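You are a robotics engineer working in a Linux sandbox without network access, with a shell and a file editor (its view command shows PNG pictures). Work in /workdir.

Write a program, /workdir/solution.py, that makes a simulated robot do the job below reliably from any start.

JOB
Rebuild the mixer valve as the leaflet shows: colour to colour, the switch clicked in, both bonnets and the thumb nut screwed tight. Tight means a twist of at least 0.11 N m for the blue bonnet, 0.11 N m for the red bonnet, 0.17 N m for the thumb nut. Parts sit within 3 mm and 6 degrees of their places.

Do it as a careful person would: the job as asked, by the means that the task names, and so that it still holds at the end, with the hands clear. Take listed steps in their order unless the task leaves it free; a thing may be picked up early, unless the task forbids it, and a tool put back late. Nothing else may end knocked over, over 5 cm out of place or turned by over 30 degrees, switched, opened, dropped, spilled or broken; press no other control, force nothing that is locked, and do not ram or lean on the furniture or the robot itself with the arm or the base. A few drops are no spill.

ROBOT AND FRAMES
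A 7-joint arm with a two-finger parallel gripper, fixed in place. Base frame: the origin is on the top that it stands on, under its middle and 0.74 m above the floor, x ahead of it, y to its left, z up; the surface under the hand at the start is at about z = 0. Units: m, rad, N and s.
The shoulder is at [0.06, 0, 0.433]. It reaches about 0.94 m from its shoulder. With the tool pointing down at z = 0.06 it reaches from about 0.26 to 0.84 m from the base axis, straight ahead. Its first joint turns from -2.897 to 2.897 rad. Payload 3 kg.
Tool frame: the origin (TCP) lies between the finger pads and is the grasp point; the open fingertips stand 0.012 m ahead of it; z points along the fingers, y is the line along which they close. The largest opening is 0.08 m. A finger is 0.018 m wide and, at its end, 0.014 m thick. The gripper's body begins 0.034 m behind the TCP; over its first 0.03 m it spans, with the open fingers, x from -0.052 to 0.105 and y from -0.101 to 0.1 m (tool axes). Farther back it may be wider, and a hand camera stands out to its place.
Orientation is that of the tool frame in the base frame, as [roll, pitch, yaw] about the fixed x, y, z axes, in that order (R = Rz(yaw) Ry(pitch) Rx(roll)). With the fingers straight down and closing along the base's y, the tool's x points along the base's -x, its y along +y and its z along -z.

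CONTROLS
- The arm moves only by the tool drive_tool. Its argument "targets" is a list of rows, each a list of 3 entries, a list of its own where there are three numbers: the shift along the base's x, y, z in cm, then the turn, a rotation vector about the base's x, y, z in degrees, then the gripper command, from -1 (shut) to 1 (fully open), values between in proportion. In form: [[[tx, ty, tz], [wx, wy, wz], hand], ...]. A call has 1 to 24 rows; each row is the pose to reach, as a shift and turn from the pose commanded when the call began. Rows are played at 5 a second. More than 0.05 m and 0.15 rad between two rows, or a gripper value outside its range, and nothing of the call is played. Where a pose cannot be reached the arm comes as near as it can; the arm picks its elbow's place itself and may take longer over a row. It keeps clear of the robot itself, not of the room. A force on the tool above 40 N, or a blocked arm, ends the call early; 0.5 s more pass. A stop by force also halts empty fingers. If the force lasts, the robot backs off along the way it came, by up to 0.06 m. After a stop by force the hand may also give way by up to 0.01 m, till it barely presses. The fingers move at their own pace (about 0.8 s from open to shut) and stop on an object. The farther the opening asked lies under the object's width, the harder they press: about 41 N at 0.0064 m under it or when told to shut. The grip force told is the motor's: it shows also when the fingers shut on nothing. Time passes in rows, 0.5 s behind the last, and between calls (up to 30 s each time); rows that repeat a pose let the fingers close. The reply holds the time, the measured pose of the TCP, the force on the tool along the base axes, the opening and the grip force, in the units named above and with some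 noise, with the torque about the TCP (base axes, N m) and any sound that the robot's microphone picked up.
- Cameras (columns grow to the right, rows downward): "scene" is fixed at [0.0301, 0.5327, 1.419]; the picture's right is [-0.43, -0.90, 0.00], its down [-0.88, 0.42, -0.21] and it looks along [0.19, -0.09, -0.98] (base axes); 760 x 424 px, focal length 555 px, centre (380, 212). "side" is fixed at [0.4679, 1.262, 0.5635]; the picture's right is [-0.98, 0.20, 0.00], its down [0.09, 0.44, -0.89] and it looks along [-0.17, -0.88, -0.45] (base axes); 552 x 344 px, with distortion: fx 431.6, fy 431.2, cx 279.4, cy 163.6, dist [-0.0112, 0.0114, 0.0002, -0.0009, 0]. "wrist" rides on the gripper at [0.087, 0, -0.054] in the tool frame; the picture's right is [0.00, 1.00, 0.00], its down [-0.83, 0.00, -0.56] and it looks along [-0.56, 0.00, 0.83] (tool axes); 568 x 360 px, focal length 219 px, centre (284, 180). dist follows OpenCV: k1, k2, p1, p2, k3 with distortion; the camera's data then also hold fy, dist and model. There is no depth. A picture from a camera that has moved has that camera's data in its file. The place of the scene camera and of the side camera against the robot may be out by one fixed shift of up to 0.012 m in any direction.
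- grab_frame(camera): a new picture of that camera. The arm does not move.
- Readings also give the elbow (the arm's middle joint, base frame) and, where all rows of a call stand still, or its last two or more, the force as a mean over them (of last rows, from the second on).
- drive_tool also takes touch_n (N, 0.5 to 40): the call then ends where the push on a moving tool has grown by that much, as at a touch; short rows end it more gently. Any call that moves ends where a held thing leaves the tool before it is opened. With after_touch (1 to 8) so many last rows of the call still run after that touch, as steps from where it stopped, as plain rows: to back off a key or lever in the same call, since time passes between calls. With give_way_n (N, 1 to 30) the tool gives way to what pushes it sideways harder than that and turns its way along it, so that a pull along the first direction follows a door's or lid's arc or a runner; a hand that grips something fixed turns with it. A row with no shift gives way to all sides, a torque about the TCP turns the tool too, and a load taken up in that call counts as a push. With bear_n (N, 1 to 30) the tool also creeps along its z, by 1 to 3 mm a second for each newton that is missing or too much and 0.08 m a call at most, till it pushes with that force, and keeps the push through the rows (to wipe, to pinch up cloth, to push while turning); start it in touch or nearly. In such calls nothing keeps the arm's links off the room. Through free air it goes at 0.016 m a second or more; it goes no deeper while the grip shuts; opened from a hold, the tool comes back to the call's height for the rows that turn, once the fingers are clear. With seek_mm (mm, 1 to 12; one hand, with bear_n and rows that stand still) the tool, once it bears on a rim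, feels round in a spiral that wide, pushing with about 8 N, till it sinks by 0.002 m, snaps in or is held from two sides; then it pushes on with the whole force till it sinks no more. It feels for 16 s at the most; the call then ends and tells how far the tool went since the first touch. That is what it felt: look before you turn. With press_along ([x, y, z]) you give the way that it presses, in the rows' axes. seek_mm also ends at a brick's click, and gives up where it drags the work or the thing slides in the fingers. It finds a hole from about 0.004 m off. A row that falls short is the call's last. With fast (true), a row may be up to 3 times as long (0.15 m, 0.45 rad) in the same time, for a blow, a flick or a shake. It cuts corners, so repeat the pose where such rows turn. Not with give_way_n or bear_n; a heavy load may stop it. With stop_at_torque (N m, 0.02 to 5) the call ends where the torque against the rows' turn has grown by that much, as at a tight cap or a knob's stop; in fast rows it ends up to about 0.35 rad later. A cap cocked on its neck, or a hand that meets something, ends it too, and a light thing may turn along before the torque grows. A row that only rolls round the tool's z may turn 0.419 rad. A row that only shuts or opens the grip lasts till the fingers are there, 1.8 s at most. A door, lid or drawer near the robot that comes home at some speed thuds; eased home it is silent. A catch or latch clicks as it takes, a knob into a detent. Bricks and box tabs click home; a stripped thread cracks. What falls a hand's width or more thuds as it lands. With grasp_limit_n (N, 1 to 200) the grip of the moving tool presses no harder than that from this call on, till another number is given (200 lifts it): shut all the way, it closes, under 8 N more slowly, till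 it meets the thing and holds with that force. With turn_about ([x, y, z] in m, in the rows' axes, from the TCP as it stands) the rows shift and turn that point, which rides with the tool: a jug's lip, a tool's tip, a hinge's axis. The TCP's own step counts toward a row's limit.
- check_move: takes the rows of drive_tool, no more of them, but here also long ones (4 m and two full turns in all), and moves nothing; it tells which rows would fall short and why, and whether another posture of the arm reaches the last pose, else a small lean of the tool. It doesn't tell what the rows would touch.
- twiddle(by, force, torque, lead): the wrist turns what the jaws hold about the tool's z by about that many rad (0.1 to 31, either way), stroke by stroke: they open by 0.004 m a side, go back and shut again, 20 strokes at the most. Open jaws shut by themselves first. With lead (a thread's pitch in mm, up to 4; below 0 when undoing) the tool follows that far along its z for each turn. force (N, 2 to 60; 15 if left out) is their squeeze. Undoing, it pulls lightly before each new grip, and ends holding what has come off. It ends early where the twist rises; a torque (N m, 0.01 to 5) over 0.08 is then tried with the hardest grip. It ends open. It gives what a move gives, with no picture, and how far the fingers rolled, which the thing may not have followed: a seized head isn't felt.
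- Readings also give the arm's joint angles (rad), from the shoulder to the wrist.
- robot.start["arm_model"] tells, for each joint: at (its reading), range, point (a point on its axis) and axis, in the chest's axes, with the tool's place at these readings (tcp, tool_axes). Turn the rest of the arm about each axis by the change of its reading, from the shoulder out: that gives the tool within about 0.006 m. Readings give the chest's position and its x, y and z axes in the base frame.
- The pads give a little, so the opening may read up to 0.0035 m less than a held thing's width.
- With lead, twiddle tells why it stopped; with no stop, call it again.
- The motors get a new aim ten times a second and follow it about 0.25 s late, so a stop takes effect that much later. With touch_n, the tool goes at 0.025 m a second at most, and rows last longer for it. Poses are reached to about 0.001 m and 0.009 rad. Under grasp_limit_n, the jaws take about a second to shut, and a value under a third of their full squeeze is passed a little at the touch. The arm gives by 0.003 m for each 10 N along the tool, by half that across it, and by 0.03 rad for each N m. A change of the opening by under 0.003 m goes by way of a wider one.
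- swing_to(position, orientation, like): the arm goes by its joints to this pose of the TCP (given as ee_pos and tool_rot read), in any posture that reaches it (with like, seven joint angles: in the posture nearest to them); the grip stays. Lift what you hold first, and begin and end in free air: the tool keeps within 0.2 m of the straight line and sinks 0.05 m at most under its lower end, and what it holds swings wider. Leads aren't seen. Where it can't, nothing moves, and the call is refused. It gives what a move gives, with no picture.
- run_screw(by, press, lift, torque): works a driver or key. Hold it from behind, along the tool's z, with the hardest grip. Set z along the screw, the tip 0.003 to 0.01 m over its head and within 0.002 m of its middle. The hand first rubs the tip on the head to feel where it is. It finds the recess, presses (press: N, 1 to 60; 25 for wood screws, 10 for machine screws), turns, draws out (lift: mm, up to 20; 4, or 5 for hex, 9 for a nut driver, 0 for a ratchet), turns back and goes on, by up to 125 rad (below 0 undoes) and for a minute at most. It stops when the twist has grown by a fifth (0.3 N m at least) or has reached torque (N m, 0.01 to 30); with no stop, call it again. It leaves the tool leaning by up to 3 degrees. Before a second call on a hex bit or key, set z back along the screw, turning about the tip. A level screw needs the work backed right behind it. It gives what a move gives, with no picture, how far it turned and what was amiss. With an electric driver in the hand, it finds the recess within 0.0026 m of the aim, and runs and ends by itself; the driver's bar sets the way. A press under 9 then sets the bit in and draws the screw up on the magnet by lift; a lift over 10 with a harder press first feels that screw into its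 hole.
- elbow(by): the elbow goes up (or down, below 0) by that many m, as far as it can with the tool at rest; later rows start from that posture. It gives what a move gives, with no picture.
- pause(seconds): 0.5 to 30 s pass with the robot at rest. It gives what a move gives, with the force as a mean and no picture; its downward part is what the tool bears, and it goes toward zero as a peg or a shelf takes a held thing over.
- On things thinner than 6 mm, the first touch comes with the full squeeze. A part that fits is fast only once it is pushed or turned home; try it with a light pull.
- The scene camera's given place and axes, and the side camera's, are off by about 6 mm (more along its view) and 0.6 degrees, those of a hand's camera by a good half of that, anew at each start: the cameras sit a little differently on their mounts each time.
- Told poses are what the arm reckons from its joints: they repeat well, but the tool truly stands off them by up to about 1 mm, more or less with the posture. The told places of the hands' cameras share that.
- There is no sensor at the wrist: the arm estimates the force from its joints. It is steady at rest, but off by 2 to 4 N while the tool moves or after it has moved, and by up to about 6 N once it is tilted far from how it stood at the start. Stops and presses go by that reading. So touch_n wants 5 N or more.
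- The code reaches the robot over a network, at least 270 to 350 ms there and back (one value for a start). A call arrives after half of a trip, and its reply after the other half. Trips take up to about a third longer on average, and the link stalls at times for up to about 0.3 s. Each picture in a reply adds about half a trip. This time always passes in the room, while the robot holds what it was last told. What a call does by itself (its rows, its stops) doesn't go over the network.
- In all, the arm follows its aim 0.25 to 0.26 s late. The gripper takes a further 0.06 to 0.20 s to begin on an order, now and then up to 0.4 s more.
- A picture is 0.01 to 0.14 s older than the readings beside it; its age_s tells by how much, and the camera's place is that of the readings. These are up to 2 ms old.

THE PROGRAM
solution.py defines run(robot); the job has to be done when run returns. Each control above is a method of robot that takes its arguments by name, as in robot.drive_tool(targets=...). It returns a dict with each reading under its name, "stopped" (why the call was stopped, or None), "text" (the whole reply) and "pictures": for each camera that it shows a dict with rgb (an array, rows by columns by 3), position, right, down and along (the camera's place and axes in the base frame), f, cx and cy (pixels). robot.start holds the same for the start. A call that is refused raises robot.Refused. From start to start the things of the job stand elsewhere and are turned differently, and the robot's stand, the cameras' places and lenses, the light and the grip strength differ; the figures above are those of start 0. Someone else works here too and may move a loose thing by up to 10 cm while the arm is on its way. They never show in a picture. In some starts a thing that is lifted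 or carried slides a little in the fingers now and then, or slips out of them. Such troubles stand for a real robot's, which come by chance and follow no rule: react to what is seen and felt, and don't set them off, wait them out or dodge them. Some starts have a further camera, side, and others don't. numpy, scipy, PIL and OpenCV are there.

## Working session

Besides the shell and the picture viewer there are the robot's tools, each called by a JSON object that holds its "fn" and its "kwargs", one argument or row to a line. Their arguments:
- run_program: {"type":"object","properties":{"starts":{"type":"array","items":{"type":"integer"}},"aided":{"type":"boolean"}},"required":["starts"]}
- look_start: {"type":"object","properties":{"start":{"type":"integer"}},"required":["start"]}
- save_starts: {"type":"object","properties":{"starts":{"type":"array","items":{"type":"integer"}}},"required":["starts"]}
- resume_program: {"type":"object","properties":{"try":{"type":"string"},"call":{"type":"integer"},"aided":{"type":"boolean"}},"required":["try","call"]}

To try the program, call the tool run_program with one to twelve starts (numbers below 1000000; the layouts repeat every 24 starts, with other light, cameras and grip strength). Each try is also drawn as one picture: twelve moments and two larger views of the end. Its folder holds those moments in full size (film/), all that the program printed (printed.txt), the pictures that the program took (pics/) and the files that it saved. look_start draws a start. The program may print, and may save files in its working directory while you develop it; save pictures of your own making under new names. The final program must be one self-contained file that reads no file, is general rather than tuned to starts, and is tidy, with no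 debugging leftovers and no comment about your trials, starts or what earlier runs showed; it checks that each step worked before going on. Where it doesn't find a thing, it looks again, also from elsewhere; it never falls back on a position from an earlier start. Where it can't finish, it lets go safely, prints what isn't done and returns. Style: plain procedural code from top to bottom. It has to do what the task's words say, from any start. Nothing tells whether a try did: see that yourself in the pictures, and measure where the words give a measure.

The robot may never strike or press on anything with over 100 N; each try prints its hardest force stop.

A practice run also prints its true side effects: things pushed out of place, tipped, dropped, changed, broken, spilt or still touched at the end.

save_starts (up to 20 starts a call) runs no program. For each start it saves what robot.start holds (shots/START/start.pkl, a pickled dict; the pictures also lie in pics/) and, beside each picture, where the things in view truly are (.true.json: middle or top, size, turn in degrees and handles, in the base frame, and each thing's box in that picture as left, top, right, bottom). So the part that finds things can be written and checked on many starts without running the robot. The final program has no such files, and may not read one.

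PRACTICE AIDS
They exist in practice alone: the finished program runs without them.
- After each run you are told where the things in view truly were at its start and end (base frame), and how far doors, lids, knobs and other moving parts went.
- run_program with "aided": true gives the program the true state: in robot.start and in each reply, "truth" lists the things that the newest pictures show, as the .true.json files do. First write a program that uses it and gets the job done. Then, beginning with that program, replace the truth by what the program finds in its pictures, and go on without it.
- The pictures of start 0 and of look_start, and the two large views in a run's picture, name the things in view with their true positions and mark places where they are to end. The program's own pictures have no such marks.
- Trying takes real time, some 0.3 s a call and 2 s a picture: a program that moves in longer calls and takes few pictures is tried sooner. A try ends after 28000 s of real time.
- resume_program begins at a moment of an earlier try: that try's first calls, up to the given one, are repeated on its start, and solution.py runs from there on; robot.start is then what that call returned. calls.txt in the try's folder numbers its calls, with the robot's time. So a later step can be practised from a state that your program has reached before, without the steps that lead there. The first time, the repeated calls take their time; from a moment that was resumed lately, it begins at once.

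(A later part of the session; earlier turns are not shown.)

```bash
cd /workdir; cat src/1_head.py src/2_arm.py
```

```text
"""Rebuild the mixer valve as its leaflet shows.

The hand camera finds the valve body, the leaflet and the loose parts by fitting their
known shapes to the edges in its pictures. Each part is then fetched, measured in the
fingers, fitted by touch and looked at again. Lengths are in mm, poses are 4 x 4 matrices.
"""
import itertools
from types import SimpleNamespace

import cv2
import numpy as np
from scipy.optimize import least_squares, linear_sum_assignment
from scipy.spatial.transform import Rotation

W = SimpleNamespace()  # what is known about the robot and the bench
UP = np.array([0.0, 0.0, 1.0])


def dev(*what):  # DEV
    with open("dev.txt", "a") as f:  # DEV
        print("[%d %.0f]" % (getattr(W.robot, "n", 0), W.reply.get("time_s", 0)), *what, file=f)  # DEV


class Trouble(Exception):
    """A step did not work."""


class NoWay(Trouble):
    """The arm can't get there; nothing has moved."""


# ---------------------------------------------------------------- poses

def pose(x=0.0, y=0.0, z=0.0, yaw=0.0):
    c, s = np.cos(yaw), np.sin(yaw)
    return np.array([[c, -s, 0, x], [s, c, 0, y], [0, 0, 1, z], [0, 0, 0, 1.0]])


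def motion(six):
    """The pose for a shift (first three numbers) and a rotation vector (last three)."""
    T = pose(*six[:3])
    T[:3, :3] = cv2.Rodrigues(np.array(six[3:], float))[0]
    return T


def inverse(T):
    return np.linalg.inv(T)


def carry(T, points):
    return np.asarray(points) @ T[:3, :3].T + T[:3, 3]


def shifted(T, shift):
    return pose(*shift) @ T


def yaw_of(T):
    return np.arctan2(T[1, 0], T[0, 0])


def turn_between(A, B):
    return Rotation.from_matrix(B[:3, :3] @ A[:3, :3].T).as_rotvec()


def apart(A, B):
    return np.linalg.norm(A[:3, 3] - B[:3, 3])


def unit(v):
    return v / np.linalg.norm(v, axis=-1, keepdims=True)


def hand_pose(point, yaw, lean=0.0):
    """Fingers down, the camera toward yaw; a lean above 0 lifts the camera's side."""
    return pose(*point, yaw) @ np.diag([1.0, -1, -1, 1]) @ motion([0, 0, 0, 0, lean, 0])


# ---------------------------------------------------------------- shapes

def rod(radius, z0, z1, bore=0.0, x=0.0, y=0.0):
    return ("rod", x, y, z0, z1, radius, bore)


def box(x0, x1, y0, y1, z0, z1):
    return ("box", np.array([x0, y0, z0], float), np.array([x1, y1, z1], float))


def socket(x, y, half_x, half_y, height, wall=3.0):
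    x0, x1, y0, y1 = x - half_x, x + half_x, y - half_y, y + half_y
    return [box(x0 - wall, x0, y0 - wall, y1 + wall, 0, height), box(x1, x1 + wall, y0 - wall, y1 + wall, 0, height),
            box(x0, x1, y0 - wall, y0, 0, height), box(x0, x1, y1, y1 + wall, 0, height)]


# The valve's frame lies on its top face at the foot of the stud, x toward the red side.
DECK = 90.0
RING = {"red": (19.5, 0.0), "blue": (-19.5, 0.0)}
NECK = {"red": (17.0, -58.0), "blue": (-17.0, -100.1)}
SWITCH_SOCKET = (-22.0, -48.0)
TILE_SOCKET = (0.0, -133.1)
VALVE_MARKS = ([rod(14.9, 0, 7, 6.65, *at) for at in RING.values()]
               + [rod(13.1, 0, 10.55, 10.0, *at) for at in NECK.values()]
               + [rod(19.3, -0.1, 0.05, 0, *at) for at in NECK.values()]
               + socket(*SWITCH_SOCKET, 6.45, 14.5, 6.5) + socket(*TILE_SOCKET, 22.5, 5.5, 7.7))
VALVE_BLOCK, VALVE_STUD = [box(-38, 38, -144, 22, -30, 0)], [rod(3.5, 0, 62)]
VALVE = VALVE_MARKS + VALVE_BLOCK + VALVE_STUD + [
    box(-30, 30, -30, 10, -DECK, -30), box(-60, 60, -48, 28, -DECK, 6 - DECK), rod(17, 25 - DECK, -30, 0, 0, -110)]

# The leaflet's frame lies in the middle of its lower edge, z up the sheet, y into it.
LEAFLET_HALF, LEAFLET_HEIGHT, LEAFLET_LEAN = 215.0, 300.0, np.radians(30)
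LEAFLET = [box(-LEAFLET_HALF, LEAFLET_HALF, 0, 3, 0, LEAFLET_HEIGHT)]

PLATE = [box(-187, 157, -122, 222, 68, 100), rod(135, 0, 68)]
COLUMN = [rod(78, 100, 430, 0, 60, 0), box(-95, 60, -95, 95, 100, 240), rod(35, 100, 1500, 0, -140, 172)]

SHAPES = {
    "switch": [box(-14, 14, -6, 6, 0, 22), box(-4, 4, -3.5, 3.5, 22, 23)],
    "sleeve": [rod(9.5, 0, 30, 6.7)],
    "piston": [rod(6, 0, 18)],
    "spring": [rod(5.8, 0, 18, 4.2)],
    "bonnet": [rod(16.3, 0, 8), rod(13.5, 8, 40)],
    "core": [rod(6, 0, 30)],
    "tube": [rod(8.4, 0, 32), rod(4.2, 32, 38)],
    "coil": [rod(15, 0, 32, 9)],
    "yoke": [box(-39, 39, -13, 13, 12, 17), box(-39, -36, -13, 13, 0, 12), box(36, 39, -13, 13, 0, 12),
             rod(5.2, 16.9, 17.05, 0, -19.5), rod(5.2, 16.9, 17.05, 0, 19.5), rod(3.4, 16.9, 17.05)],
    "nut": [rod(12.5, 4, 14, 3), rod(8, 0, 4)],
    "tile": [box(-22, 22, -5, 5, 0, 28)],
}

# For each part: how many there are, its look (red, blue, brightness, hollow top; see tint_of), the slack of
# those numbers, and how clearly its outline shows.
LOOKS = {
    "switch": (1, (0.29, -0.12, -0.58, 0), (0.06, 0.1, 0.3, 1), 0.6),
    "sleeve": (2, (0.40, 0.02, -0.13, 1.65), (0.05, 0.04, 0.2, 0.4), 0.62),
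    "piston": (2, (0.26, 0.09, 0.52, -0.13), (0.04, 0.04, 0.16, 0.08), 0.52),
    "spring": (2, (0.23, 0.11, 0.06, 0.33), (0.04, 0.04, 0.22, 0.2), 0.3),
    "red bonnet": (1, (1.24, 0.03, -0.34, -0.03), (0.2, 0.07, 0.25, 0.1), 0.68),
    "blue bonnet": (1, (-0.14, 0.63, -0.2, -0.03), (0.12, 0.12, 0.25, 0.1), 0.62),
    "core": (2, (0.14, 0.08, 0.02, -0.2), (0.06, 0.05, 0.3, 0.2), 0.5),
    "tube": (2, (0.42, -0.84, -0.44, -0.14), (0.08, 0.18, 0.3, 0.3), 0.6),
    "red coil": (1, (1.15, -0.02, -0.64, 1.55), (0.22, 0.07, 0.25, 0.4), 0.72),
    "blue coil": (1, (-0.11, 0.61, -0.54, 1.55), (0.12, 0.13, 0.25, 0.4), 0.68),
    "yoke": (1, (0.26, 0.13, 0.18, 0), (0.04, 0.04, 0.4, 1), 0.58),
    "nut": (1, (0.48, -0.79, -0.19, 0.8), (0.08, 0.2, 0.45, 0.45), 0.66),
    "tile": (1, (0.53, -0.08, -0.5, 0), (0.1, 0.08, 0.2, 1), 0.6),
}
# For each kind of part: the TCP's height over its foot when it is held for fitting, and its width there.
HOLDS = {"switch": (23.5, 12), "sleeve": (28, 19), "piston": (21, 12), "spring": (22, 12), "bonnet": (38, 27),
         "core": (33, 12), "tube": (32, 17), "coil": (30, 30), "yoke": (16, 26), "nut": (15.5, 25), "tile": (25, 10)}
SLIGHT = ("piston", "spring", "core")  # small and grey, so the most easily mistaken
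SURE = 22.0


def kind_of(name):
    return name.split()[-1]


def shape_of(name):
    return SHAPES[kind_of(name)]


def is_round(part):
    return part.shape[0][0] == "rod"


def finger_shape(opening):
    g = opening / 2
    right = [(9, g, g + 14, -7, 12), (10, g + 4, g + 21, -20, -7), (11, g + 11, g + 27, -34, -20)]
    return ([box(-x, x, y0, y1, z0, z1) for x, y0, y1, z0, z1 in right]
            + [box(-x, x, -y1, -y0, z0, z1) for x, y0, y1, z0, z1 in right])


PALM = [box(-21, 21, -101, 101, -60, -34), box(-27, 27, -102, 102, -105, -60), box(-52, -27, -16, 16, -82, -44),
        box(72, 104, -15, 15, -80, -49), box(27, 72, -5, 5, -92, -68), box(-36, 36, -88, 100, -138, -105)]


def distance_to(shape, P):
    """How far the points lie outside a shape (below 0: inside); bores count as filled."""
    best = np.full(len(P), np.inf)
    for solid in shape:
        if solid[0] == "box":
            d = np.maximum(solid[1] - P, P - solid[2])
        else:
            _, x, y, z0, z1, radius, _ = solid
            d = np.c_[np.hypot(P[:, 0] - x, P[:, 1] - y) - radius, np.maximum(z0 - P[:, 2], P[:, 2] - z1)]
        best = np.minimum(best, np.linalg.norm(np.maximum(d, 0), axis=1) + np.minimum(d.max(1), 0))
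    return best


def skin(shape, step):
    """Points all over the outside of a shape."""
    points = []
    for solid in shape:
        if solid[0] == "box":
            axes = [np.linspace(a, b, int((b - a) / step) + 2) for a, b in zip(solid[1], solid[2])]
            grid = np.stack(np.meshgrid(*axes), -1).reshape(-1, 3)
            points.append(grid[((grid == solid[1]) | (grid == solid[2])).any(1)])
        else:
            _, x, y, z0, z1, radius, _ = solid
            a, z = np.meshgrid(np.linspace(0, 2 * np.pi, int(6.3 * radius / step) + 7)[1:],
                               np.linspace(z0, z1, int((z1 - z0) / step) + 2))
            points.append(np.c_[x + radius * np.cos(a.ravel()), y + radius * np.sin(a.ravel()), z.ravel()])
    return np.vstack(points)


def hidden_by(shape, P, eye, skip=0.12):
    """Which points have a solid of the shape between them and the eye."""
    D = eye - P
    D[np.abs(D) < 1e-9] = 1e-9
    hidden = np.zeros(len(P), bool)
    for solid in shape:
        if solid[0] == "box":
            a, b = (solid[1] + skip - P) / D, (solid[2] - skip - P) / D
            hidden |= np.maximum(np.minimum(a, b).max(1), 0) < np.minimum(np.maximum(a, b).min(1), 1)
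            continue
        _, x, y, z0, z1, radius, bore = solid
        if z1 - z0 < 2 * skip:
            continue
        a, b = (z0 + skip - P[:, 2]) / D[:, 2], (z1 - skip - P[:, 2]) / D[:, 2]
        px, py = P[:, 0] - x, P[:, 1] - y
        dd = D[:, 0] ** 2 + D[:, 1] ** 2
        middle = -(px * D[:, 0] + py * D[:, 1]) / dd
        miss = px ** 2 + py ** 2 - middle ** 2 * dd
        outer = np.sqrt(np.maximum((radius - skip) ** 2 - miss, 0) / dd)
        inner = np.sqrt(np.maximum((bore + skip) ** 2 * (bore > 0) - miss, 0) / dd)
        enter = np.maximum(np.maximum(np.minimum(a, b), middle - outer), 0)
        leave = np.minimum(np.minimum(np.maximum(a, b), middle + outer), 1)
        hidden |= (enter < leave) & ((enter < middle - inner) | (leave > middle + inner))
    return hidden


def edges_of(shape, eye, step):
    """Points on the rims, corners and flanks of a shape as seen from the eye, with their tangents."""
    points, tangents, lines = [], [], []
    for solid in shape:
        if solid[0] == "box":
            corners = [np.where(k, solid[2], solid[1]) for k in itertools.product((0, 1), repeat=3)]
            lines += [(corners[i], corners[i | k]) for i in range(8) for k in (1, 2, 4) if not i & k]
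            continue
        _, x, y, z0, z1, radius, bore = solid
        for r, z in itertools.product((radius, bore), (z0, z1) if z1 - z0 > 0.5 else (z1,)):
            a = np.linspace(0, 2 * np.pi, int(6.3 * r / step), endpoint=False)
            points.append(np.c_[x + r * np.cos(a), y + r * np.sin(a), z + 0 * a])
            tangents.append(np.c_[-np.sin(a), np.cos(a), 0 * a])
        reach = np.hypot(eye[0] - x, eye[1] - y)
        if reach > radius:
            for a in np.arctan2(eye[1] - y, eye[0] - x) + np.arccos(radius / reach) * np.array([-1, 1]):
                foot = np.array([x + radius * np.cos(a), y + radius * np.sin(a), z0])
                lines.append((foot, foot + UP * (z1 - z0)))
    for a, b in lines:
        count = int(np.linalg.norm(b - a) / step) - 1
        if count > 1:
            points.append(a + (b - a) * (np.arange(count)[:, None] + 1) / (count + 1))
            tangents.append(np.tile(unit(b - a), (count, 1)))
    return np.vstack(points), np.vstack(tangents)


# ---------------------------------------------------------------- the arm's model

def learn_arm(start):
    model, chest = start["arm_model"], np.array(start["chest position"])
    W.joint_zero = np.array(model["at"])
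    W.joint_range = np.array(model["range"]) + [0.06, -0.06]
    W.joint_range[3, 0] = 0.52  # the elbow never straightens fully
    W.joint_points = (np.array(model["point"]) + chest) * 1000
    W.joint_axes = unit(np.array(model["axis"]))
    W.tool_zero = pose(*(np.array(model["tcp"]) + chest) * 1000)
    W.tool_zero[:3, :3] = Rotation.from_matrix(np.array(model["tool_axes"]).T).as_matrix()
    W.shoulder = W.joint_points[0]


def forward(Q):
    """Tool poses, joint places and joint axes for rows of joint angles."""
    R, t = np.tile(np.eye(3), (len(Q), 1, 1)), np.zeros((len(Q), 3))
    points, axes = [], []
    for j, (point, axis) in enumerate(zip(W.joint_points, W.joint_axes)):
        points.append(R @ point + t)
        axes.append(R @ axis)
        K, a = np.cross(np.eye(3), axis), (Q[:, j] - W.joint_zero[j])[:, None, None]
        R = R @ (np.eye(3) + np.sin(a) * K + (1 - np.cos(a)) * (K @ K))
        t = points[-1] - R @ point
    T = np.tile(np.eye(4), (len(Q), 1, 1))
    T[:, :3, :3], T[:, :3, 3] = R, t
    return T @ W.tool_zero, np.stack(points, 1), np.stack(axes, 1)


def bearing(point):
    return np.arctan2(point[..., 1] - W.shoulder[1], point[..., 0] - W.shoulder[0])


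def span(point):
    return np.hypot(point[..., 1] - W.shoulder[1], point[..., 0] - W.shoulder[0])


def postures(T, seed=None):
    """Elbow-up joint angles for tool poses, and which of the poses they reach."""
    T = np.array(T)
    if seed is None:
        Q = np.tile([0, 0.5, 0, 2.1, 0, 0.6, 0], (len(T), 1))
        Q[:, 0] = bearing(T[:, :3, 3])
        Q[:, 6] = (Q[:, 0] + np.pi - np.arctan2(T[:, 0, 1], -T[:, 1, 1]) + 3.93) % (2 * np.pi) - 3.93
    else:
        Q = np.broadcast_to(seed, (len(T), 7)).copy()
    for step in range(45 if seed is None else 20):
        now, points, axes = forward(Q)
        turn = Rotation.from_matrix(T[:, :3, :3] @ now[:, :3, :3].transpose(0, 2, 1)).as_rotvec()
        error = np.c_[(T - now)[:, :3, 3] / 200, turn]
        J = np.concatenate([np.cross(axes, now[:, None, :3, 3] - points) / 200, axes], 2)
        back = J @ np.linalg.inv(J.transpose(0, 2, 1) @ J + 4e-4 * np.eye(6))
        ease = -Q * [0, 0, 0.5, 0, 0.05, 0, 0] * (seed is None and step < 35)
        change = ease + np.einsum("nij,nj->ni", back, error - np.einsum("nij,ni->nj", J, ease))
        change *= np.minimum(1, 0.4 / (np.abs(change).max(1, keepdims=True) + 1e-9))
        Q = np.clip(Q + change, *W.joint_range.T)
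    return Q, (np.linalg.norm(error, axis=1) < 0.004) & (np.abs(Q[:, 2]) < 1.0)


def hand_points(opening):
    points = [skin(finger_shape(opening), 7), skin(PALM, 11)]
    if W.held is not None:
        points.append(carry(W.grip, skin(W.held.shape, 7)))
    return np.vstack(points)


def clearance(T, Q, points, things, enough=30.0):
    """For each pose, the least room between the hand or wrist and the bench, the stand or the things."""
    T = np.array(T)
    _, joints, axes = forward(Q)
    wrist, elbow, across = joints[:, 5], joints[:, 3], axes[:, 5]
    balls = [(T[:, :3, 3] - T[:, :3, 2] * back, 46) for back in (145, 180, 220)]
    balls += [(wrist + across * side, 56) for side in (-55, 0, 55)]
    balls += [(wrist + (elbow - wrist) * k + across * side, 52) for k in (0.2, 0.4, 0.7) for side in (-45, 45)]
    cloud = np.concatenate([points @ T[:, :3, :3].transpose(0, 2, 1) + T[:, None, :3, 3],
                            np.stack([centre for centre, _ in balls], 1)], 1).astype(np.float32)
    radii = np.tile(np.r_[np.zeros(len(points)), [radius for _, radius in balls]], len(T))
    flat = cloud.reshape(-1, 3)
    low = flat[:, 2] - radii
    room = np.minimum(low + 4, enough)
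    for thing in W.stand + things:
        lo, hi = bounds(thing)
        near = np.flatnonzero(low < hi[2] + enough)
        for k in (0, 1):
            near = near[np.abs(flat[near, k] - (lo[k] + hi[k]) / 2) - radii[near] < (hi[k] - lo[k]) / 2 + enough]
        if len(near):
            gap = distance_to(thing.shape, carry(inverse(thing.pose), flat[near])) - radii[near] - thing.berth
            room[near] = np.minimum(room[near], gap)
    return room.reshape(len(T), -1).min(1)


def bounds(thing):
    corners = carry(thing.pose, thing.hull)
    return corners.min(0), corners.max(0)


def make_thing(name, shape, T, berth=0.0, **more):
    """Something in the room; the hand gives it a further berth of so many mm."""
    return SimpleNamespace(name=name, shape=shape, pose=T, berth=berth, hull=skin(shape, 1e4 if berth else 6), **more)


def all_things(but=None):
    return [t for t in W.fixtures + W.fitted + W.loose if t is not but and t is not W.held]


# ---------------------------------------------------------------- moving

def note(reply):
    """Take over the readings of a reply."""
    W.tool = pose(*np.array(reply["ee_pos"]) * 1000)
    W.tool[:3, :3] = Rotation.from_euler("xyz", reply["tool_rot"]).as_matrix()
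    W.joints = np.array(reply["joint angles"])
    W.width = reply["grip_width"] * 1000
    W.force = np.array(reply["contact_force"])
    W.reply = reply
    return reply["stopped"]


def rows_to(goal, start=None, step=45.0):
    start = W.tool if start is None else start
    count = int(max(apart(start, goal) / step, np.linalg.norm(turn_between(start, goal)) / 0.14)) + 1
    first, last = ([(T - W.tool)[:3, 3] / 10, np.degrees(turn_between(W.tool, T))] for T in (start, goal))
    return [[list(a + (b - a) * (i + 1) / count) for a, b in zip(first, last)] + [W.opening / 40 - 1]
            for i in range(count)]


def move(goal, step=45.0, rest=0, **more):
    """Drive the tool straight to a pose; tells why it stopped short, if it did."""
    rows = rows_to(goal, step=step)
    return note(W.robot.drive_tool(targets=rows + rows[-1:] * rest, **more))


def move_exactly(goal, step=45.0, tolerance=0.2, **more):
    """Drive to a pose and take out what the arm falls short by."""
    for _ in range(3):
        stopped = move(goal, step, **more)
        dev("   off", (W.tool - goal)[:3, 3].round(2), np.degrees(turn_between(goal, W.tool)).round(2), stopped)
        if stopped or apart(W.tool, goal) + 50 * np.linalg.norm(turn_between(goal, W.tool)) < 2 * tolerance:
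            break
    return stopped


def set_fingers(opening):
    W.opening = float(np.clip(opening, 0, 80))
    return note(W.robot.drive_tool(targets=[[[0, 0, 0], [0, 0, 0], W.opening / 40 - 1]]))


def swing_is_clear(a, b, points, things, margin):
    count = int(np.abs((b - a) * [1, 1, 0.5, 0.8, 0.4, 0.4, 0.2]).sum() * 30) + 4
    Q = a + (b - a) * np.linspace(0, 1, count)[:, None]
    T = forward(Q)[0]
    path = T[:, :3, 3]
    off_line = np.linalg.norm(path - np.linspace(path[0], path[-1], count), axis=1)
    if off_line.max() > 150 or path[:, 2].min() < min(path[0, 2], path[-1, 2]) - 35:
        return False
    room = clearance(T, Q, points, things)
    from_ends = np.abs(Q - a).max(1), np.abs(Q - b).max(1)
    needed = np.minimum(room[0] + 25 * from_ends[0], room[-1] + 25 * from_ends[1]) - 2
    return bool((room >= np.minimum(needed, margin)).all())


def plan_swings(goal):
    """Joint angles to pass on the way to a posture, with room all along."""
    points, things = hand_points(max(W.opening, W.width)), all_things()
    if swing_is_clear(W.joints, goal, points, things, 18):
        return [goal]
    seeds, raised = [], []
    for share, height in itertools.product((0, 0.25, 0.5, 0.75, 1), (150, 200, 260, 350)):
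        seeds.append(W.joints + (goal - W.joints) * share)
        T = forward(seeds[-1][None])[0][0]
        out = np.clip(span(T[:3, 3]), 150 + height * 0.5, 820 - height * 0.3)
        T[:2, 3] = W.shoulder[:2] + unit(T[:2, 3] - W.shoulder[:2]) * out
        T[2, 3] = max(T[2, 3], height)
        raised.append(T)
    Q, reached = postures(raised, np.array(seeds))
    vias = list(Q[reached & (clearance(raised, Q, points, things) > 18)])
    nodes = [W.joints] + vias + [goal]
    routes = [(0, *middle, len(nodes) - 1) for n in (1, 2) for middle in itertools.permutations(range(1, len(nodes) - 1), n)]
    routes.sort(key=lambda route: sum(1 + np.linalg.norm(nodes[i] - nodes[j]) for i, j in itertools.pairwise(route)))
    clear = {}
    for route in routes:
        for leg in sorted(itertools.pairwise(route), key=lambda leg: clear.get(leg, True)):
            if leg not in clear:
                clear[leg] = swing_is_clear(nodes[leg[0]], nodes[leg[1]], points, things, 18)
            if not clear[leg]:
                break
        else:
            return [nodes[i] for i in route[1:]]
    raise NoWay("no clear way for the arm")


def travel(goal, joints):
    """Swing the arm round everything to a pose in free air."""
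    legs = plan_swings(joints)
    for q in legs:
        T = goal if q is legs[-1] else forward(q[None])[0][0]
        try:
            stopped = note(W.robot.swing_to(position=list(T[:3, 3] / 1000), like=list(q),
                                            orientation=list(Rotation.from_matrix(T[:3, :3]).as_euler("xyz"))))
        except W.robot.Refused as refusal:
            raise NoWay(f"the arm can't swing there: {refusal}")
        if stopped:
            raise Trouble(f"the arm stopped on its way: {stopped}")
```

```bash
cd /workdir; cat src/3_see.py src/4_room.py
```

```text
# ---------------------------------------------------------------- pictures

MOUNT = np.array([[0, -0.8269, -0.5623, 87], [1, 0, 0, 0], [0, -0.5623, 0.8269, -54], [0, 0, 0, 1]])
LEVER = 100.0  # turns enter the fits in hundredths of a radian, which moves things about as much as 1 mm


def edge_map(rgb, grain):
    """For each pixel the doubled angle of the edge there, as a vector of length 0 (no edge) to 1 (a clear one)."""
    gx, gy = (cv2.Sobel(rgb, -1, *axis) / 8 for axis in ((1, 0), (0, 1)))
    energy = (gx * gx + gy * gy).sum(2) + (2.5 * grain) ** 2 + (0.09 * rgb.mean(2)) ** 2
    return cv2.GaussianBlur(np.dstack([(gx * gx - gy * gy).sum(2), 2 * (gx * gy).sum(2)]) / energy[..., None], (0, 0), 0.6)


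def make_view(picture, on_hand=True):
    told = pose(*np.array(picture["position"]) * 1000)
    told[:3, :3] = Rotation.from_matrix(np.c_[picture["right"], picture["down"], picture["along"]]).as_matrix()
    rgb = cv2.GaussianBlur(np.asarray(picture["rgb"], np.float32), (0, 0), 0.5)
    grain = np.median(np.linalg.norm(rgb[:, 2:] - rgb[:, :-2], axis=2)) / 2
    return SimpleNamespace(rgb=rgb, edges=edge_map(rgb, grain), told=told, grain=grain, f=picture["f"], on_hand=on_hand, width=W.width,
                           centre=np.array([picture["cx"], picture["cy"]]) - 0.5, tool=told @ inverse(MOUNT))


def look():
    W.view = make_view(W.robot.grab_frame(camera="wrist")["pictures"]["wrist"])
    W.tool = W.view.tool
    return W.view


def camera_of(view):
    return view.told @ W.mount_error if view.on_hand else view.told


def project(view, points, frame=np.eye(4)):
    """Pixels of points that are given in some frame."""
    q = carry(inverse(camera_of(view)) @ frame, points)
    return q[..., :2] / np.maximum(q[..., 2:], 1.0) * view.f + view.centre


def on_level(view, pixels, z):
    camera = camera_of(view)
    pixels = np.atleast_2d(pixels)
    rays = np.c_[(pixels - view.centre) / view.f, np.ones(len(pixels))] @ camera[:3, :3].T
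    return camera[:3, 3] + rays * (z - camera[2, 3]) / np.minimum(rays[:, 2:], -1e-3)


def in_picture(view, pixels, border=3):
    height, width = view.rgb.shape[:2]
    return (pixels >= border).all(-1) & (pixels < np.array([width, height]) - border - 1).all(-1)


def sample(image, pixels, how=cv2.INTER_LINEAR):
    """Image values at a two-dimensional array of pixels; 0 outside."""
    pixels = np.ascontiguousarray(pixels, np.float32)
    return np.concatenate([cv2.remap(image, pixels[i:i + 30000], None, how) for i in range(0, len(pixels), 30000)])


def out_of_sight(view, points, things):
    """Which points of the room are behind the fingers or behind one of the things."""
    eye = camera_of(view)[:3, 3]
    hidden = ~in_picture(view, project(view, points))
    screens = [(thing.shape, thing.pose, 0.12) for thing in things if overlaps(thing, points, eye)]
    for shape, T, skip in screens + [(finger_shape(view.width), view.tool, -0.5)] * view.on_hand:
        back = inverse(T)
        hidden |= hidden_by(shape, carry(back, points), carry(back, eye), skip)
    return hidden


def overlaps(thing, points, eye):
    """Whether a thing may stand between the eye and the points."""
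    lo, hi = bounds(thing)
    share = np.clip((hi[2] - points[:, 2]) / (eye[2] - points[:, 2]), 0, 1)[:, None]
    swept = np.vstack([points, points + (eye - points) * share])
    return bool((swept > lo).any(0).all() and (swept < hi).any(0).all())


def colours(view):
    """Maps from 0 to 1 of how red, blue, pale and bench-green each pixel is."""
    r, g, b = (view.rgb[..., k] for k in range(3))
    top = view.rgb.max(2) + 12
    pale = np.clip((view.rgb.min(2) / top - 0.5) * 6, 0, 1) * np.clip((r / (g + 1) - 0.85) * 10, 0, 1)
    return SimpleNamespace(red=np.clip((r - g) / top * 5 - 1.2, 0, 1), blue=np.clip(((b - r) * 0.5 + (b - g)) / top * 4 - 0.8, 0, 1),
                           pale=pale * np.clip(top / np.percentile(top, 98) * 4 - 1.2, 0, 1),
                           green=np.clip((g - r) / top * 8, 0, 1) * (g > b * 0.9))


# ---------------------------------------------------------------- fitting shapes to edges

def seen_edges(view, shape, T, things, step, screens=()):
    """The edge points of a shape at a pose that a view shows, and the directions across them in the picture."""
    eye = carry(inverse(T), camera_of(view)[:3, 3])
    points, tangents = edges_of(shape, eye, step)
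    keep = ~hidden_by(list(shape) + list(screens), points, eye)
    keep[keep] = ~out_of_sight(view, carry(T, points[keep]), things)
    points, tangents = points[keep], tangents[keep]
    along = unit(project(view, points + tangents * 0.1, T) - project(view, points, T) + 1e-9)
    return points, along[:, ::-1] * [-1, 1]


def contrast_across(view, pixels, normals, reach):
    """Offsets across the edges, and the change of colour at each offset."""
    offsets = np.arange(-reach - 1, reach + 1.01, 0.25)
    line = pixels[:, None] + normals[:, None] * offsets[:, None]
    aside = (normals[:, ::-1] * [-0.8, 0.8])[:, None]
    profile = sum(sample(view.rgb, line + k * aside, cv2.INTER_CUBIC) for k in (-1, 0, 1)) / 3
    return offsets[2:-2], np.linalg.norm(profile[:, 4:] - profile[:, :-4], axis=2)


def find_edges(view, pixels, normals, reach):
    """The nearest clear edge across each pixel, and how sure it is (0 to 1)."""
    offsets, change = contrast_across(view, pixels, normals, reach)
    peaks = change[:, 1:-1] * ((change[:, 1:-1] >= change[:, 2:]) & (change[:, 1:-1] > change[:, :-2]))
    sure = peaks ** 2 / (peaks ** 2 + (4 * view.grain) ** 2)
    best = (sure * peaks ** 0.3 * np.exp(-0.5 * (offsets[1:-1] / reach) ** 2)).argmax(1)
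    rows = np.arange(len(pixels))
    a, b, c = (change[rows, best + k] for k in range(3))
    found = offsets[best + 1] + 0.125 * np.clip((a - c) / np.minimum(a - 2 * b + c, -1e-6), -1, 1)
    return pixels + normals * found[:, None], sure[rows, best]


def fit(views, shape, place, spread, things, reaches=(3, 2, 1.3, 1), step=1.5, screens=(), first=None):
    """Adjust numbers, each about 0 within its spread, till place(numbers, view) lays the shape on the edges.

    Returns the numbers and the share of the shape's outline that the pictures bear out.
    """
    x = np.zeros(len(spread)) if first is None else np.array(first, float)
    prior, match = np.diag(0.6 / np.square(spread)), 0.0
    for reach in reaches:
        found = []
        for view in views:
            points, normals = seen_edges(view, shape, place(x, view), things, step, screens)
            if len(points) > 5:
                found.append((view, points, normals, *find_edges(view, project(view, points, place(x, view)), normals, reach)))
        if not found:
            return x, 0.0

        def misfit(y):
            return np.concatenate([((project(v, p, place(y, v)) - e) * n).sum(1) for v, p, n, e, _ in found])

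        sure = np.concatenate([f[4] for f in found])
        error = misfit(x)
        J = np.stack([(misfit(x + 0.01 * e) - error) / 0.01 for e in np.eye(len(x))], 1)
        for _ in range(3):
            weight = sure / (1 + (error / (0.35 * reach)) ** 2)
            change = -np.linalg.solve(J.T @ (J * weight[:, None]) + prior, J.T @ (weight * error) + prior @ x)
            x, error = x + change, error + J @ change
        match = float(np.mean(sure * np.exp(-0.5 * (error / 0.6) ** 2)))
    return x, match


def nudge(x, which):
    """The small motion whose numbers (0 to 2 shifts, 3 to 5 turns) are those named in which."""
    six = np.zeros(6)
    six[list(which)] = x
    return motion(six / [1, 1, 1, LEVER, LEVER, LEVER])


# ---------------------------------------------------------------- finding the valve and the leaflet

def spot_valve(view, around, half):
    """The best place for the body's four coloured rings in a picture, and a score from 0 to 1."""
    cell = 2.0
    ticks = np.arange(-half, half, cell)
    grid = np.stack(np.meshgrid(ticks + around[0], ticks + around[1], [DECK + 3]), -1)[:, :, 0]
    pixels, tint = project(view, grid), colours(view)
    r = np.hypot(*np.mgrid[-11:12, -11:12]) * cell
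    maps = {}
    for colour, (part, inner, outer) in itertools.product(("red", "blue"), (("ring", 8, 14), ("neck", 14, 19))):
        band, core = (r >= inner) & (r <= outer), r < inner - 3
        maps[colour, part] = cv2.filter2D(sample(getattr(tint, colour), pixels), -1, band / band.sum() - 0.3 * core / core.sum())
    pale = cv2.blur(sample(tint.pale, pixels), (5, 5))
    ring = maps["red", "ring"]
    rows, columns = np.nonzero((ring > 0.15) & (ring > cv2.dilate(ring, np.ones((7, 7))) - 0.15))
    if not len(rows):
        return np.eye(4), 0.0
    yaws = np.radians(np.arange(0, 360, 1.5))
    c, s = np.cos(yaws), np.sin(yaws)

    def at(image, x, y):
        dx, dy = (x - RING["red"][0]) / cell, y / cell
        return np.maximum(sample(image, np.stack([columns[:, None] + c * dx - s * dy, rows[:, None] + s * dx + c * dy], -1)), 0)

    score = np.mean([at(pale, x, y) for x, y in ((20, -100), (20, -115), (0, -27), (25, -27), (-22, -73))], 0) + 0.05
    for colour in RING:
        score = score * at(maps[colour, "ring"], *RING[colour]) * at(maps[colour, "neck"], *NECK[colour])
    i, k = np.unravel_index(score.argmax(), score.shape)
    return pose(*grid[rows[i], columns[i], :2], DECK, yaws[k]) @ pose(-RING["red"][0]), float(score.max() ** 0.2)


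def leaflet_pose(x, y, yaw):
    return pose(x, y, 0, yaw) @ motion([0, 0, 0, -LEAFLET_LEAN, 0, 0])


def spot_leaflet(views):
    """The place at which the leaflet's rim is palest against what lies round it."""
    across, up = np.linspace(-1, 1, 9) * (LEAFLET_HALF - 20), np.linspace(20, LEAFLET_HEIGHT - 20, 6)
    rim = np.array([(x, 0, z) for x in across for z in (0, LEAFLET_HEIGHT)] + [(k * LEAFLET_HALF, 0, z) for k in (-1, 1) for z in up])
    outward = np.array([(0, 0, k) for _ in across for k in (-1, 1)] + [(k, 0, 0) for k in (-1, 1) for _ in up])
    pales = [cv2.blur(colours(view).pale, (3, 3)) for view in views]
    best, score = np.r_[W.valve.pose[:2, 3], yaw_of(W.valve.pose)], 0.0
    for half, cell, half_turn, turn in ((420, 24, 1.0, 0.1), (36, 8, 0.15, 0.03), (10, 2.5, 0.04, 0.01)):
        ticks = np.arange(-half, half + 1, cell)
        shifts = np.stack(np.meshgrid(ticks + best[0], ticks + best[1], [0]), -1).reshape(-1, 1, 3)
        found = []
        for yaw in best[2] + np.arange(-half_turn, half_turn + 1e-6, turn):
            inside, outside = (carry(leaflet_pose(0, 0, yaw), rim + k * outward * cell * 1.2) + shifts for k in (-1, 1))
            total = 0
            for view, pale in zip(views, pales):
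                a, b = project(view, inside), project(view, outside)
                total = total + ((sample(pale, a) - sample(pale, b)) * in_picture(view, a) * in_picture(view, b)).mean(1)
            found.append((total.max() / len(views), *shifts[total.argmax(), 0, :2], yaw))
        score, *best = max(found)
    return leaflet_pose(*best), score


def aim(point, yaw, lean, distance, ray=(0.0, -0.15)):
    """The tool pose from which the hand camera has a point at that distance, along a ray of its picture."""
    T = hand_pose((0, 0, 0), yaw, lean)
    return shifted(T, point - carry(T @ MOUNT, unit(np.r_[ray, 1]) * distance))


def look_from(choices):
    """Take a picture from the first of the poses that the arm can get to."""
    Q, reached = postures(choices)
    free = clearance(choices, Q, hand_points(W.opening), all_things()) > 15
    for T, q in zip(np.array(choices)[reached & free], Q[reached & free]):
        try:
            travel(T, q)
        except NoWay:
            continue
        return look()
    raise NoWay("no place to look from")


def place_leaflet(views):
    T, score = spot_leaflet(views)
    if score < 0.06:
        return False
    behind = carry(inverse(W.valve.pose) @ T, skin(LEAFLET, 1e4))[:, 1].max() + 30
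    W.leaflet = make_thing("leaflet", LEAFLET, T, 10)
    W.fixtures = [W.valve, W.leaflet, make_thing("wall", [box(-900, 900, behind, behind + 300, -90, 900)], W.valve.pose, 5)]
    return True


def bench_tint(view):
    logs = np.log(view.rgb[colours(view).green > 0.7] + 4)
    return np.median(logs[:, [0, 2]] - logs[:, 1:2], 0)


def find_valve():
    """Find the body roughly, in the start's pictures or else by looking round from high up."""
    views = [make_view(picture, name == "wrist") for name, picture in W.robot.start["pictures"].items()]
    for heading in (0.0, 0.8, -0.8, 1.6, -1.6):
        T, score = max((spot_valve(view, (400, 0), 750) for view in views), key=lambda found: found[1])
        if score > 0.25:
            W.valve = make_thing("valve", VALVE, T)
            W.fixtures = [W.valve]
            place_leaflet(views)
            return views
        above = W.shoulder * [1, 1, 0] + carry(pose(yaw=heading), [420, 0, 400])
        views = [look_from([hand_pose(above, heading + np.pi, 0.4)]),
                 make_view(W.robot.grab_frame(camera="scene")["pictures"]["scene"], False)]
    raise Trouble("the valve body is not to be seen")


def measure_valve(earlier):
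    """Look at the body from all round, to learn its exact place and how the hand camera truly sits."""
    middle, facing = carry(W.valve.pose, [0, -60, 0]), yaw_of(W.valve.pose) - np.pi / 2
    views = [look_from([aim(middle, facing + turn, 0.1, 330, (0, -0.45)) for turn in (0, 0.5, -0.5, 1, -1)])]
    T, score = spot_valve(views[0], middle, 160)
    if score < 0.2:
        raise Trouble("the valve body is not to be seen from above")
    W.valve.pose, middle = T, carry(T, [0, -60, 0])
    W.bench_tint = bench_tint(views[0])
    if not place_leaflet(views + earlier[:1]):
        raise Trouble("the leaflet is not to be seen")
    for turn, lean, distance, ray in ((-1.6, 0, 185, (0.3, -0.2)), (-1.2, 0.5, 190, (-0.25, -0.1)), (0, 0, 180, (-0.3, -0.2)),
                                      (1.5, 0, 175, (0, -0.1)), (2.1, 0.45, 200, (0.2, 0)), (3.0, 0, 185, (0.1, -0.3))):
        yaw = bearing(middle) + np.pi + turn
        views.append(look_from([aim(middle, yaw, lean * k, distance + more, ray) for k, more in ((1, 0), (1, 30), (0.5, 50), (0, 90))]))
    calibrate(views[1:])
    return views


def calibrate(views):
    """Settle the body's pose and the camera's mounting together, on pictures from different sides."""
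    def place(x, view):
        camera = camera_of(view)
        return camera @ inverse(nudge(x[4:], range(6))) @ inverse(camera) @ W.valve.pose @ nudge(x[:4], (0, 1, 2, 5))

    marks = np.array([(*at, 3) for at in (*RING.values(), *NECK.values())])
    spotted = [project(view, marks, spot_valve(view, carry(W.valve.pose, [0, -60, 0]), 130)[0]) for view in views]
    spread = np.array([10, 10, 1, 5, 3, 3, 5, 0.5, 0.5, 0.5])
    first = least_squares(lambda x: np.r_[np.ravel([project(v, marks, place(x, v)) for v in views]) - np.ravel(spotted), x / spread],
                          np.zeros(10), loss="soft_l1").x
    x, match = fit(views, VALVE_MARKS + VALVE_BLOCK, place, spread, [], (3, 2, 1.5, 1, 1), 2.0, VALVE_STUD, first)
    W.valve.pose = W.valve.pose @ nudge(x[:4], (0, 1, 2, 5))
    W.mount_error = W.mount_error @ nudge(x[4:], range(6))
    dev("valve", W.valve.pose[:3, 3].round(2), np.degrees(yaw_of(W.valve.pose)).round(2), first[4:].round(2), x[4:].round(2), match)
    if match < 0.25:
        raise Trouble("the valve body does not fit its pictures")
```

```bash
cd /workdir; cat src/5_survey.py src/6_grasp.py src/9_run.py
```

```text
# ---------------------------------------------------------------- finding the parts

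def bench_cells(around, half_x, half_y, step):
    """Points of the bench, in a box along the valve's axes, at which a part may stand within reach."""
    grid = np.stack(np.meshgrid(np.arange(-half_x, half_x + 1, step), np.arange(-half_y, half_y + 1, step), [10]), -1)
    cells = carry(pose(*around[:2], 0, yaw_of(W.valve.pose)), grid.reshape(-1, 3))
    x, y, _ = carry(inverse(W.leaflet.pose), cells).T
    taken = (np.abs(x) < LEAFLET_HALF + 10) & (y > -14)
    for thing in W.stand[:1] + W.fixtures:
        taken |= distance_to(thing.shape, carry(inverse(thing.pose), cells)) < 7
    return cells[~taken & (span(cells) < 900)]


def worth(view, cells):
    """How well a view shows the cells, from 0 to 1."""
    camera = camera_of(view)
    depth = np.maximum(carry(inverse(camera), cells)[:, 2], 1)
    value = np.clip(view.f / depth * 3 - 1.3, 0, 1) * np.clip(unit(camera[:3, 3] - cells)[:, 2] * 5 - 2.4, 0, 1)
    value *= in_picture(view, project(view, cells), 18)
    value[value > 0] *= ~out_of_sight(view, cells[value > 0], W.stand + W.fixtures)
    return value


def survey(cells, times=2.0, distances=(280,), most=10):
    """Take pictures that together show each cell well, so many times over."""
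    spots = [cells[0]]
    while (gaps := np.linalg.norm(cells[:, None] - spots, axis=2).min(1)).max() > 105:
        spots.append(cells[gaps.argmax()])
    T = np.array([aim(spot, bearing(spot) + np.pi + turn, lean, distance) for spot in spots + [cells.mean(0)] for distance in distances
                  for turn in (-1.6, -0.8, 0, 0.8, 1.6, 2.4, 3.2) for lean in (0.1, 0.55)])
    Q, reached = postures(T)
    T, Q = T[reached], Q[reached]
    free = clearance(T, Q, hand_points(W.opening), all_things()) > 25
    free &= T[:, 2, 3] > 80
    T, Q = T[free], Q[free]
    shown = np.array([worth(SimpleNamespace(**{**vars(W.view), "tool": t, "told": t @ MOUNT}), cells) for t in T])
    wanted, chosen = np.full(len(cells), times), []
    while len(T) and len(chosen) < most:
        gain = np.minimum(shown, wanted) @ (0.3 + (wanted > times - 0.5))
        if gain.max() < 0.006 * len(cells) + 0.1:
            break
        chosen.append(gain.argmax())
        wanted = np.maximum(wanted - shown[chosen[-1]], 0)
        shown[np.linalg.norm((T @ MOUNT)[:, :3, 3] - (T[chosen[-1]] @ MOUNT)[:3, 3], axis=1) < 70] *= 0.1
    views = []
    while chosen:
        k = chosen.pop(np.abs((Q[chosen] - W.joints) * [2, 2, 1, 1, 1, 1, 1]).sum(1).argmin())
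        try:
            travel(T[k], Q[k])
        except NoWay:
            continue
        views.append(look())
    return views


def busy_places(views, cells, most):
    """The places above the bench at which all the pictures show something, the clearest first."""
    levels = np.array([cells * [1, 1, 0] + UP * z for z in (8, 17, 29)])
    total, weights = np.zeros(levels.shape[:2]), np.full(levels.shape[:2], 0.15)
    for view in views:
        busy = np.maximum(np.linalg.norm(view.edges, axis=2), np.maximum(colours(view).red, colours(view).blue) * 0.6)
        busy = cv2.GaussianBlur(busy, (0, 0), 4 * view.f / camera_of(view)[2, 3])
        for k, points in enumerate(levels):
            weight = worth(view, points)
            total[k] += weight * np.log(0.01 + sample(busy, project(view, points)[:, None])[:, 0])
            weights[k] += weight
    score = ((total + 0.15 * np.log(0.01)) / weights).max(0)
    places = []
    while len(places) < most and score.max() > np.log(0.15):
        near = np.linalg.norm(cells - cells[score.argmax()], axis=1)
        places.append(cells[score.argmax()] * [1, 1, 0])
        score[near < 20] = -9
    return places


def search(views, shape, poses, shifts, things):
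    """Of the poses, each moved by each of the shifts, the one whose outline lies best on the pictures' edges."""
    best = (-1.0, poses[0])
    for T in poses:
        total, count = np.zeros(len(shifts)), 8
        for view in views:
            points, normals = seen_edges(view, shape, T, things, 3.0)
            if len(points):
                middle = carry(T, points.mean(0))
                moves = (project(view, middle + shifts) - project(view, middle)).astype(np.float32)
                found = sample(view.edges, project(view, points, T).astype(np.float32) + moves[:, None])
                total += found.reshape(len(shifts), -1) @ np.c_[normals[:, 0] ** 2 - normals[:, 1] ** 2, 2 * normals.prod(1)].ravel()
                count += len(points)
        if total.max() / count > best[0]:
            best = (total.max() / count, shifted(T, shifts[total.argmax()]))
    return best


def disc_of_shifts(radius, step):
    ticks = np.arange(-int(radius / step), int(radius / step) + 1) * step
    grid = np.stack(np.meshgrid(ticks, ticks, [0]), -1).reshape(-1, 3)
    return grid[np.linalg.norm(grid, axis=1) <= radius]


def pixels_at(view, pixels):
    return sample(view.rgb, np.clip(pixels, 0, np.array(view.rgb.shape[1::-1]) - 1)).reshape(-1, 3) + 4


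def tint_of(view, shape, T):
    """A shape's red, blue and brightness against the bench's (logs), how hollow its top looks, and how
    unlike the bench its surroundings are."""
    outline = cv2.convexHull(project(view, skin(shape, 6), T).astype(np.float32))[:, 0]
    inside, around = (pixels_at(view, outline.mean(0) + (outline - outline.mean(0)) * np.linspace(*scales, 6)[:, None, None])
                      for scales in ((0.1, 0.8), (1.5, 2.2)))
    colour, bench, hollow = np.log(inside.mean(0)), np.log(np.median(around, 0)), 0.0
    if shape[0][0] == "rod":
        _, _, _, _, top, radius, _ = max(shape, key=lambda solid: solid[4])
        middle, rim = (pixels_at(view, project(view, skin([rod(radius * k, top, top)], 1), T)[None]).mean() for k in (0.2, 0.85))
        hollow = np.log(rim / middle)
    return np.r_[colour[[0, 2]] - colour[1] - W.bench_tint, (colour - bench).mean(), hollow,
                 np.linalg.norm(bench[[0, 2]] - bench[1] - W.bench_tint)]


def doubt(views, name, T):
    """How unlike the named part the pictures look at that pose; under SURE it is taken to be there."""
    _, tint, slack, outline = LOOKS[name]
    shape = shape_of(name)
    off = (np.mean([tint_of(view, shape, T) for view in views], 0) - (*tint, 0.03)) / (*slack, 0.05)
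    edges, _ = search(views, shape, [T], np.zeros((1, 3)), W.fixtures)
    return off @ off + (max(outline - edges, 0) / 0.06) ** 2


def settle(views, shape, T, reaches=(2.5, 1.5, 1), rise=0.6):
    """Fit a part that rests on the bench more exactly."""
    def place(x, view=None):
        return pose(*x[:3]) @ T @ motion(np.r_[0, 0, 0, T[2, :3] * x[3] / LEVER])

    x, match = fit(views, shape, place, [3, 3, rise, 10], W.fixtures, reaches)
    return place(x), match


def best_views(views, point, most=4):
    values = np.array([worth(view, (point * [1, 1, 0] + UP * 15)[None])[0] for view in views])
    return [views[k] for k in np.argsort(-values)[:most] if values[k] > 0.1]


def identify(views, place, names):
    """Guesses at what stands near a place: (doubt, name, pose), the likeliest first."""
    guesses = []
    for name in names:
        shape = shape_of(name)
        poses = [pose(*place, yaw) for yaw in (np.arange(0, 3.1, 0.26) if shape[0][0] == "box" else [0])]
        _, T = search(views[:3], shape, poses, disc_of_shifts(min(np.abs(skin(shape, 1e4)[:, :2]).max(), 20) + 6, 2), [])
        guesses.append((doubt(views, name, T), name, T))
    settled = [(name, settle(views, shape_of(name), T)[0]) for unlike, name, T in sorted(guesses, key=lambda g: g[0])[:3] if unlike < 4 * SURE]
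    return sorted([(doubt(views, name, T), name, T) for name, T in settled], key=lambda g: g[0])


def touches(thing, point, margin):
    return distance_to(thing.shape, carry(inverse(thing.pose), [point]))[0] < margin


def find_parts(views, cells, wanted, limit=SURE):
    """Find as many as can be found of the wanted parts (a list of names), and add them to the loose ones."""
    guesses = []
    for place in busy_places(views, cells, 90):
        known = W.loose + [part for unlike, part in guesses if unlike < SURE / 3 and part.name not in SLIGHT]
        shown = best_views(views, place)
        if shown and not any(touches(part, place + UP * 13, 7) for part in known):
            guesses += [(unlike, make_thing(name, shape_of(name), T)) for unlike, name, T in identify(shown, place, set(wanted))]
    wanted = list(wanted)
    for unlike, part in sorted(guesses, key=lambda guess: guess[0] + 6 * (guess[1].name in SLIGHT)):
        middle = carry(part.pose, part.hull.mean(0))
        on_valve = distance_to(VALVE, carry(inverse(W.valve.pose) @ part.pose, part.hull)).min() < -0.5
        if unlike < limit and part.name in wanted and not on_valve and not any(touches(other, middle, 8) for other in W.loose):
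            wanted.remove(part.name)
            part.unlike = unlike
            W.loose.append(part)
    W.guesses = guesses
    return wanted


def bare(views, cells):
    """Which cells the pictures show as plain bench."""
    green, weights = np.zeros(len(cells)), np.full(len(cells), 0.05)
    for view in views:
        weight = worth(view, cells)
        green += weight * sample(colours(view).green, project(view, cells * [1, 1, 0])[:, None])[:, 0]
        weights += weight
    return green / weights > 0.5


def find_all_parts(views):
    """Look over the bench for all the parts, again from nearer and farther afield while some are missing."""
    middle = carry(W.valve.pose, [0, -70, 0])
    wanted = [name for name in LOOKS for _ in range(LOOKS[name][0])]
    for half_x, half_y, distance, limit in ((420, 260, 280, SURE / 2), (450, 290, 215, SURE), (560, 380, 250, SURE)):
        views = views + survey(bench_cells(middle, half_x, half_y, 30), distances=(distance,), most=14)
        wanted = find_parts(views, bench_cells(middle, half_x, half_y, 4), wanted, limit)
        dev("survey", len(views), wanted, max((round(p.unlike, 1), p.name) for p in W.loose))
        if not wanted:
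            break
    cells = bench_cells(middle, 420, 260, 15)
    off_bench = cells[~bare(views, cells)]
    W.bench = cells[np.array([np.linalg.norm(off_bench - cell, axis=1).min(initial=99) > 30 for cell in cells])] * [1, 1, 0]
    return wanted


# ---------------------------------------------------------------- taking and putting down

GAP = 5.0  # room beside each open finger on the way down
HOVER = 65.0


def fitting_grips(part):
    """Tool poses, in the part's frame, with which it can be fitted; each with the part's width there."""
    height, width = HOLDS[kind_of(part.name)]
    yaws = np.arange(24) * np.pi / 12 if is_round(part) else (0, np.pi)
    return [(hand_pose((x, 0, height), yaw), width) for yaw in yaws for x in ((-9, 9) if part.name == "tile" else (0,))]


def leaning_grips(part):
    """Grips with a leaning hand, for a part that has to be put somewhere better first."""
    height, width = HOLDS[kind_of(part.name)]
    length = 2 * part.hull[:, 0].max()
    if is_round(part):
        sides = [(yaw, 0, width) for yaw in np.arange(24) * np.pi / 12]
    else:
        sides = [(yaw, x * (length / 2 - 9), width) for yaw in (0, np.pi) for x in (-1, 0, 1)]
        sides += [(yaw, 0, length) for yaw in (np.pi / 2, -np.pi / 2) if length < 60]
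    top = max(min(height, part.hull[:, 2].max()) - 7, 15)
    return [(hand_pose((x, 0, top), yaw, lean) @ pose(z=-4), across) for yaw, x, across in sides
            for lean in np.radians([0, 12, -12, 24, -24, 35, -35, 45, -45, 53, -53])]


def way_out(T):
    return unit(UP - T[:3, 2])


def rank_poses(poses, points, things, back=HOVER):
    """Order tool poses, which are come to along way_out, by ease: (index, room, the pose farther back, its joints)."""
    poses = np.array(poses)
    Q, good = postures(poses)
    index, room = np.flatnonzero(good), np.full(len(poses), 30.0)
    for distance in (0, 12, 28, 45, back):
        if not len(index):
            return []
        T = np.array([shifted(t, way_out(t) * distance) for t in poses[index]])
        Q[index], reached = postures(T, Q[index])
        room[index] = np.minimum(room[index], clearance(T, Q[index], points, things) + distance / 30)
        keep = reached & (room[index] > 2)
        index, T = index[keep], T[keep]
    limits = np.minimum(Q - W.joint_range[:, 0], W.joint_range[:, 1] - Q).min(1)
    ease = (np.minimum(room, 9) + 12 * np.minimum(limits, 0.25) - 3 * np.arccos(np.clip(-poses[:, 2, 2], -1, 1))
            - 0.4 * np.abs(Q - W.joints).max(1) - 2 * np.abs(Q[:, 2]))
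    return [(index[k], room[index[k]], T[k], Q[index[k]]) for k in np.argsort(-ease[index])]


def plan_grasps(part, grips):
    """The grips that can be got at, the easiest first: (grip, width, room, hover pose, its joints)."""
    plans = []
    for width in sorted({width for _, width in grips}):
        same = [grip for grip, across in grips if across == width]
        ranked = rank_poses([part.pose @ grip for grip in same], hand_points(width + 2 * GAP), all_things(but=part))
        plans += [(same[k], width, *rest) for k, *rest in ranked]
    return plans


def begin(robot):
    W.robot, W.mount_error, W.opening, W.held = robot, np.eye(4), 80.0, None
    W.stand = [make_thing("plate", PLATE, np.eye(4), 2), make_thing("column", COLUMN, np.eye(4), 2)]
    W.fixtures, W.fitted, W.loose = [], [], []
    learn_arm(robot.start)
    note(robot.start)
```

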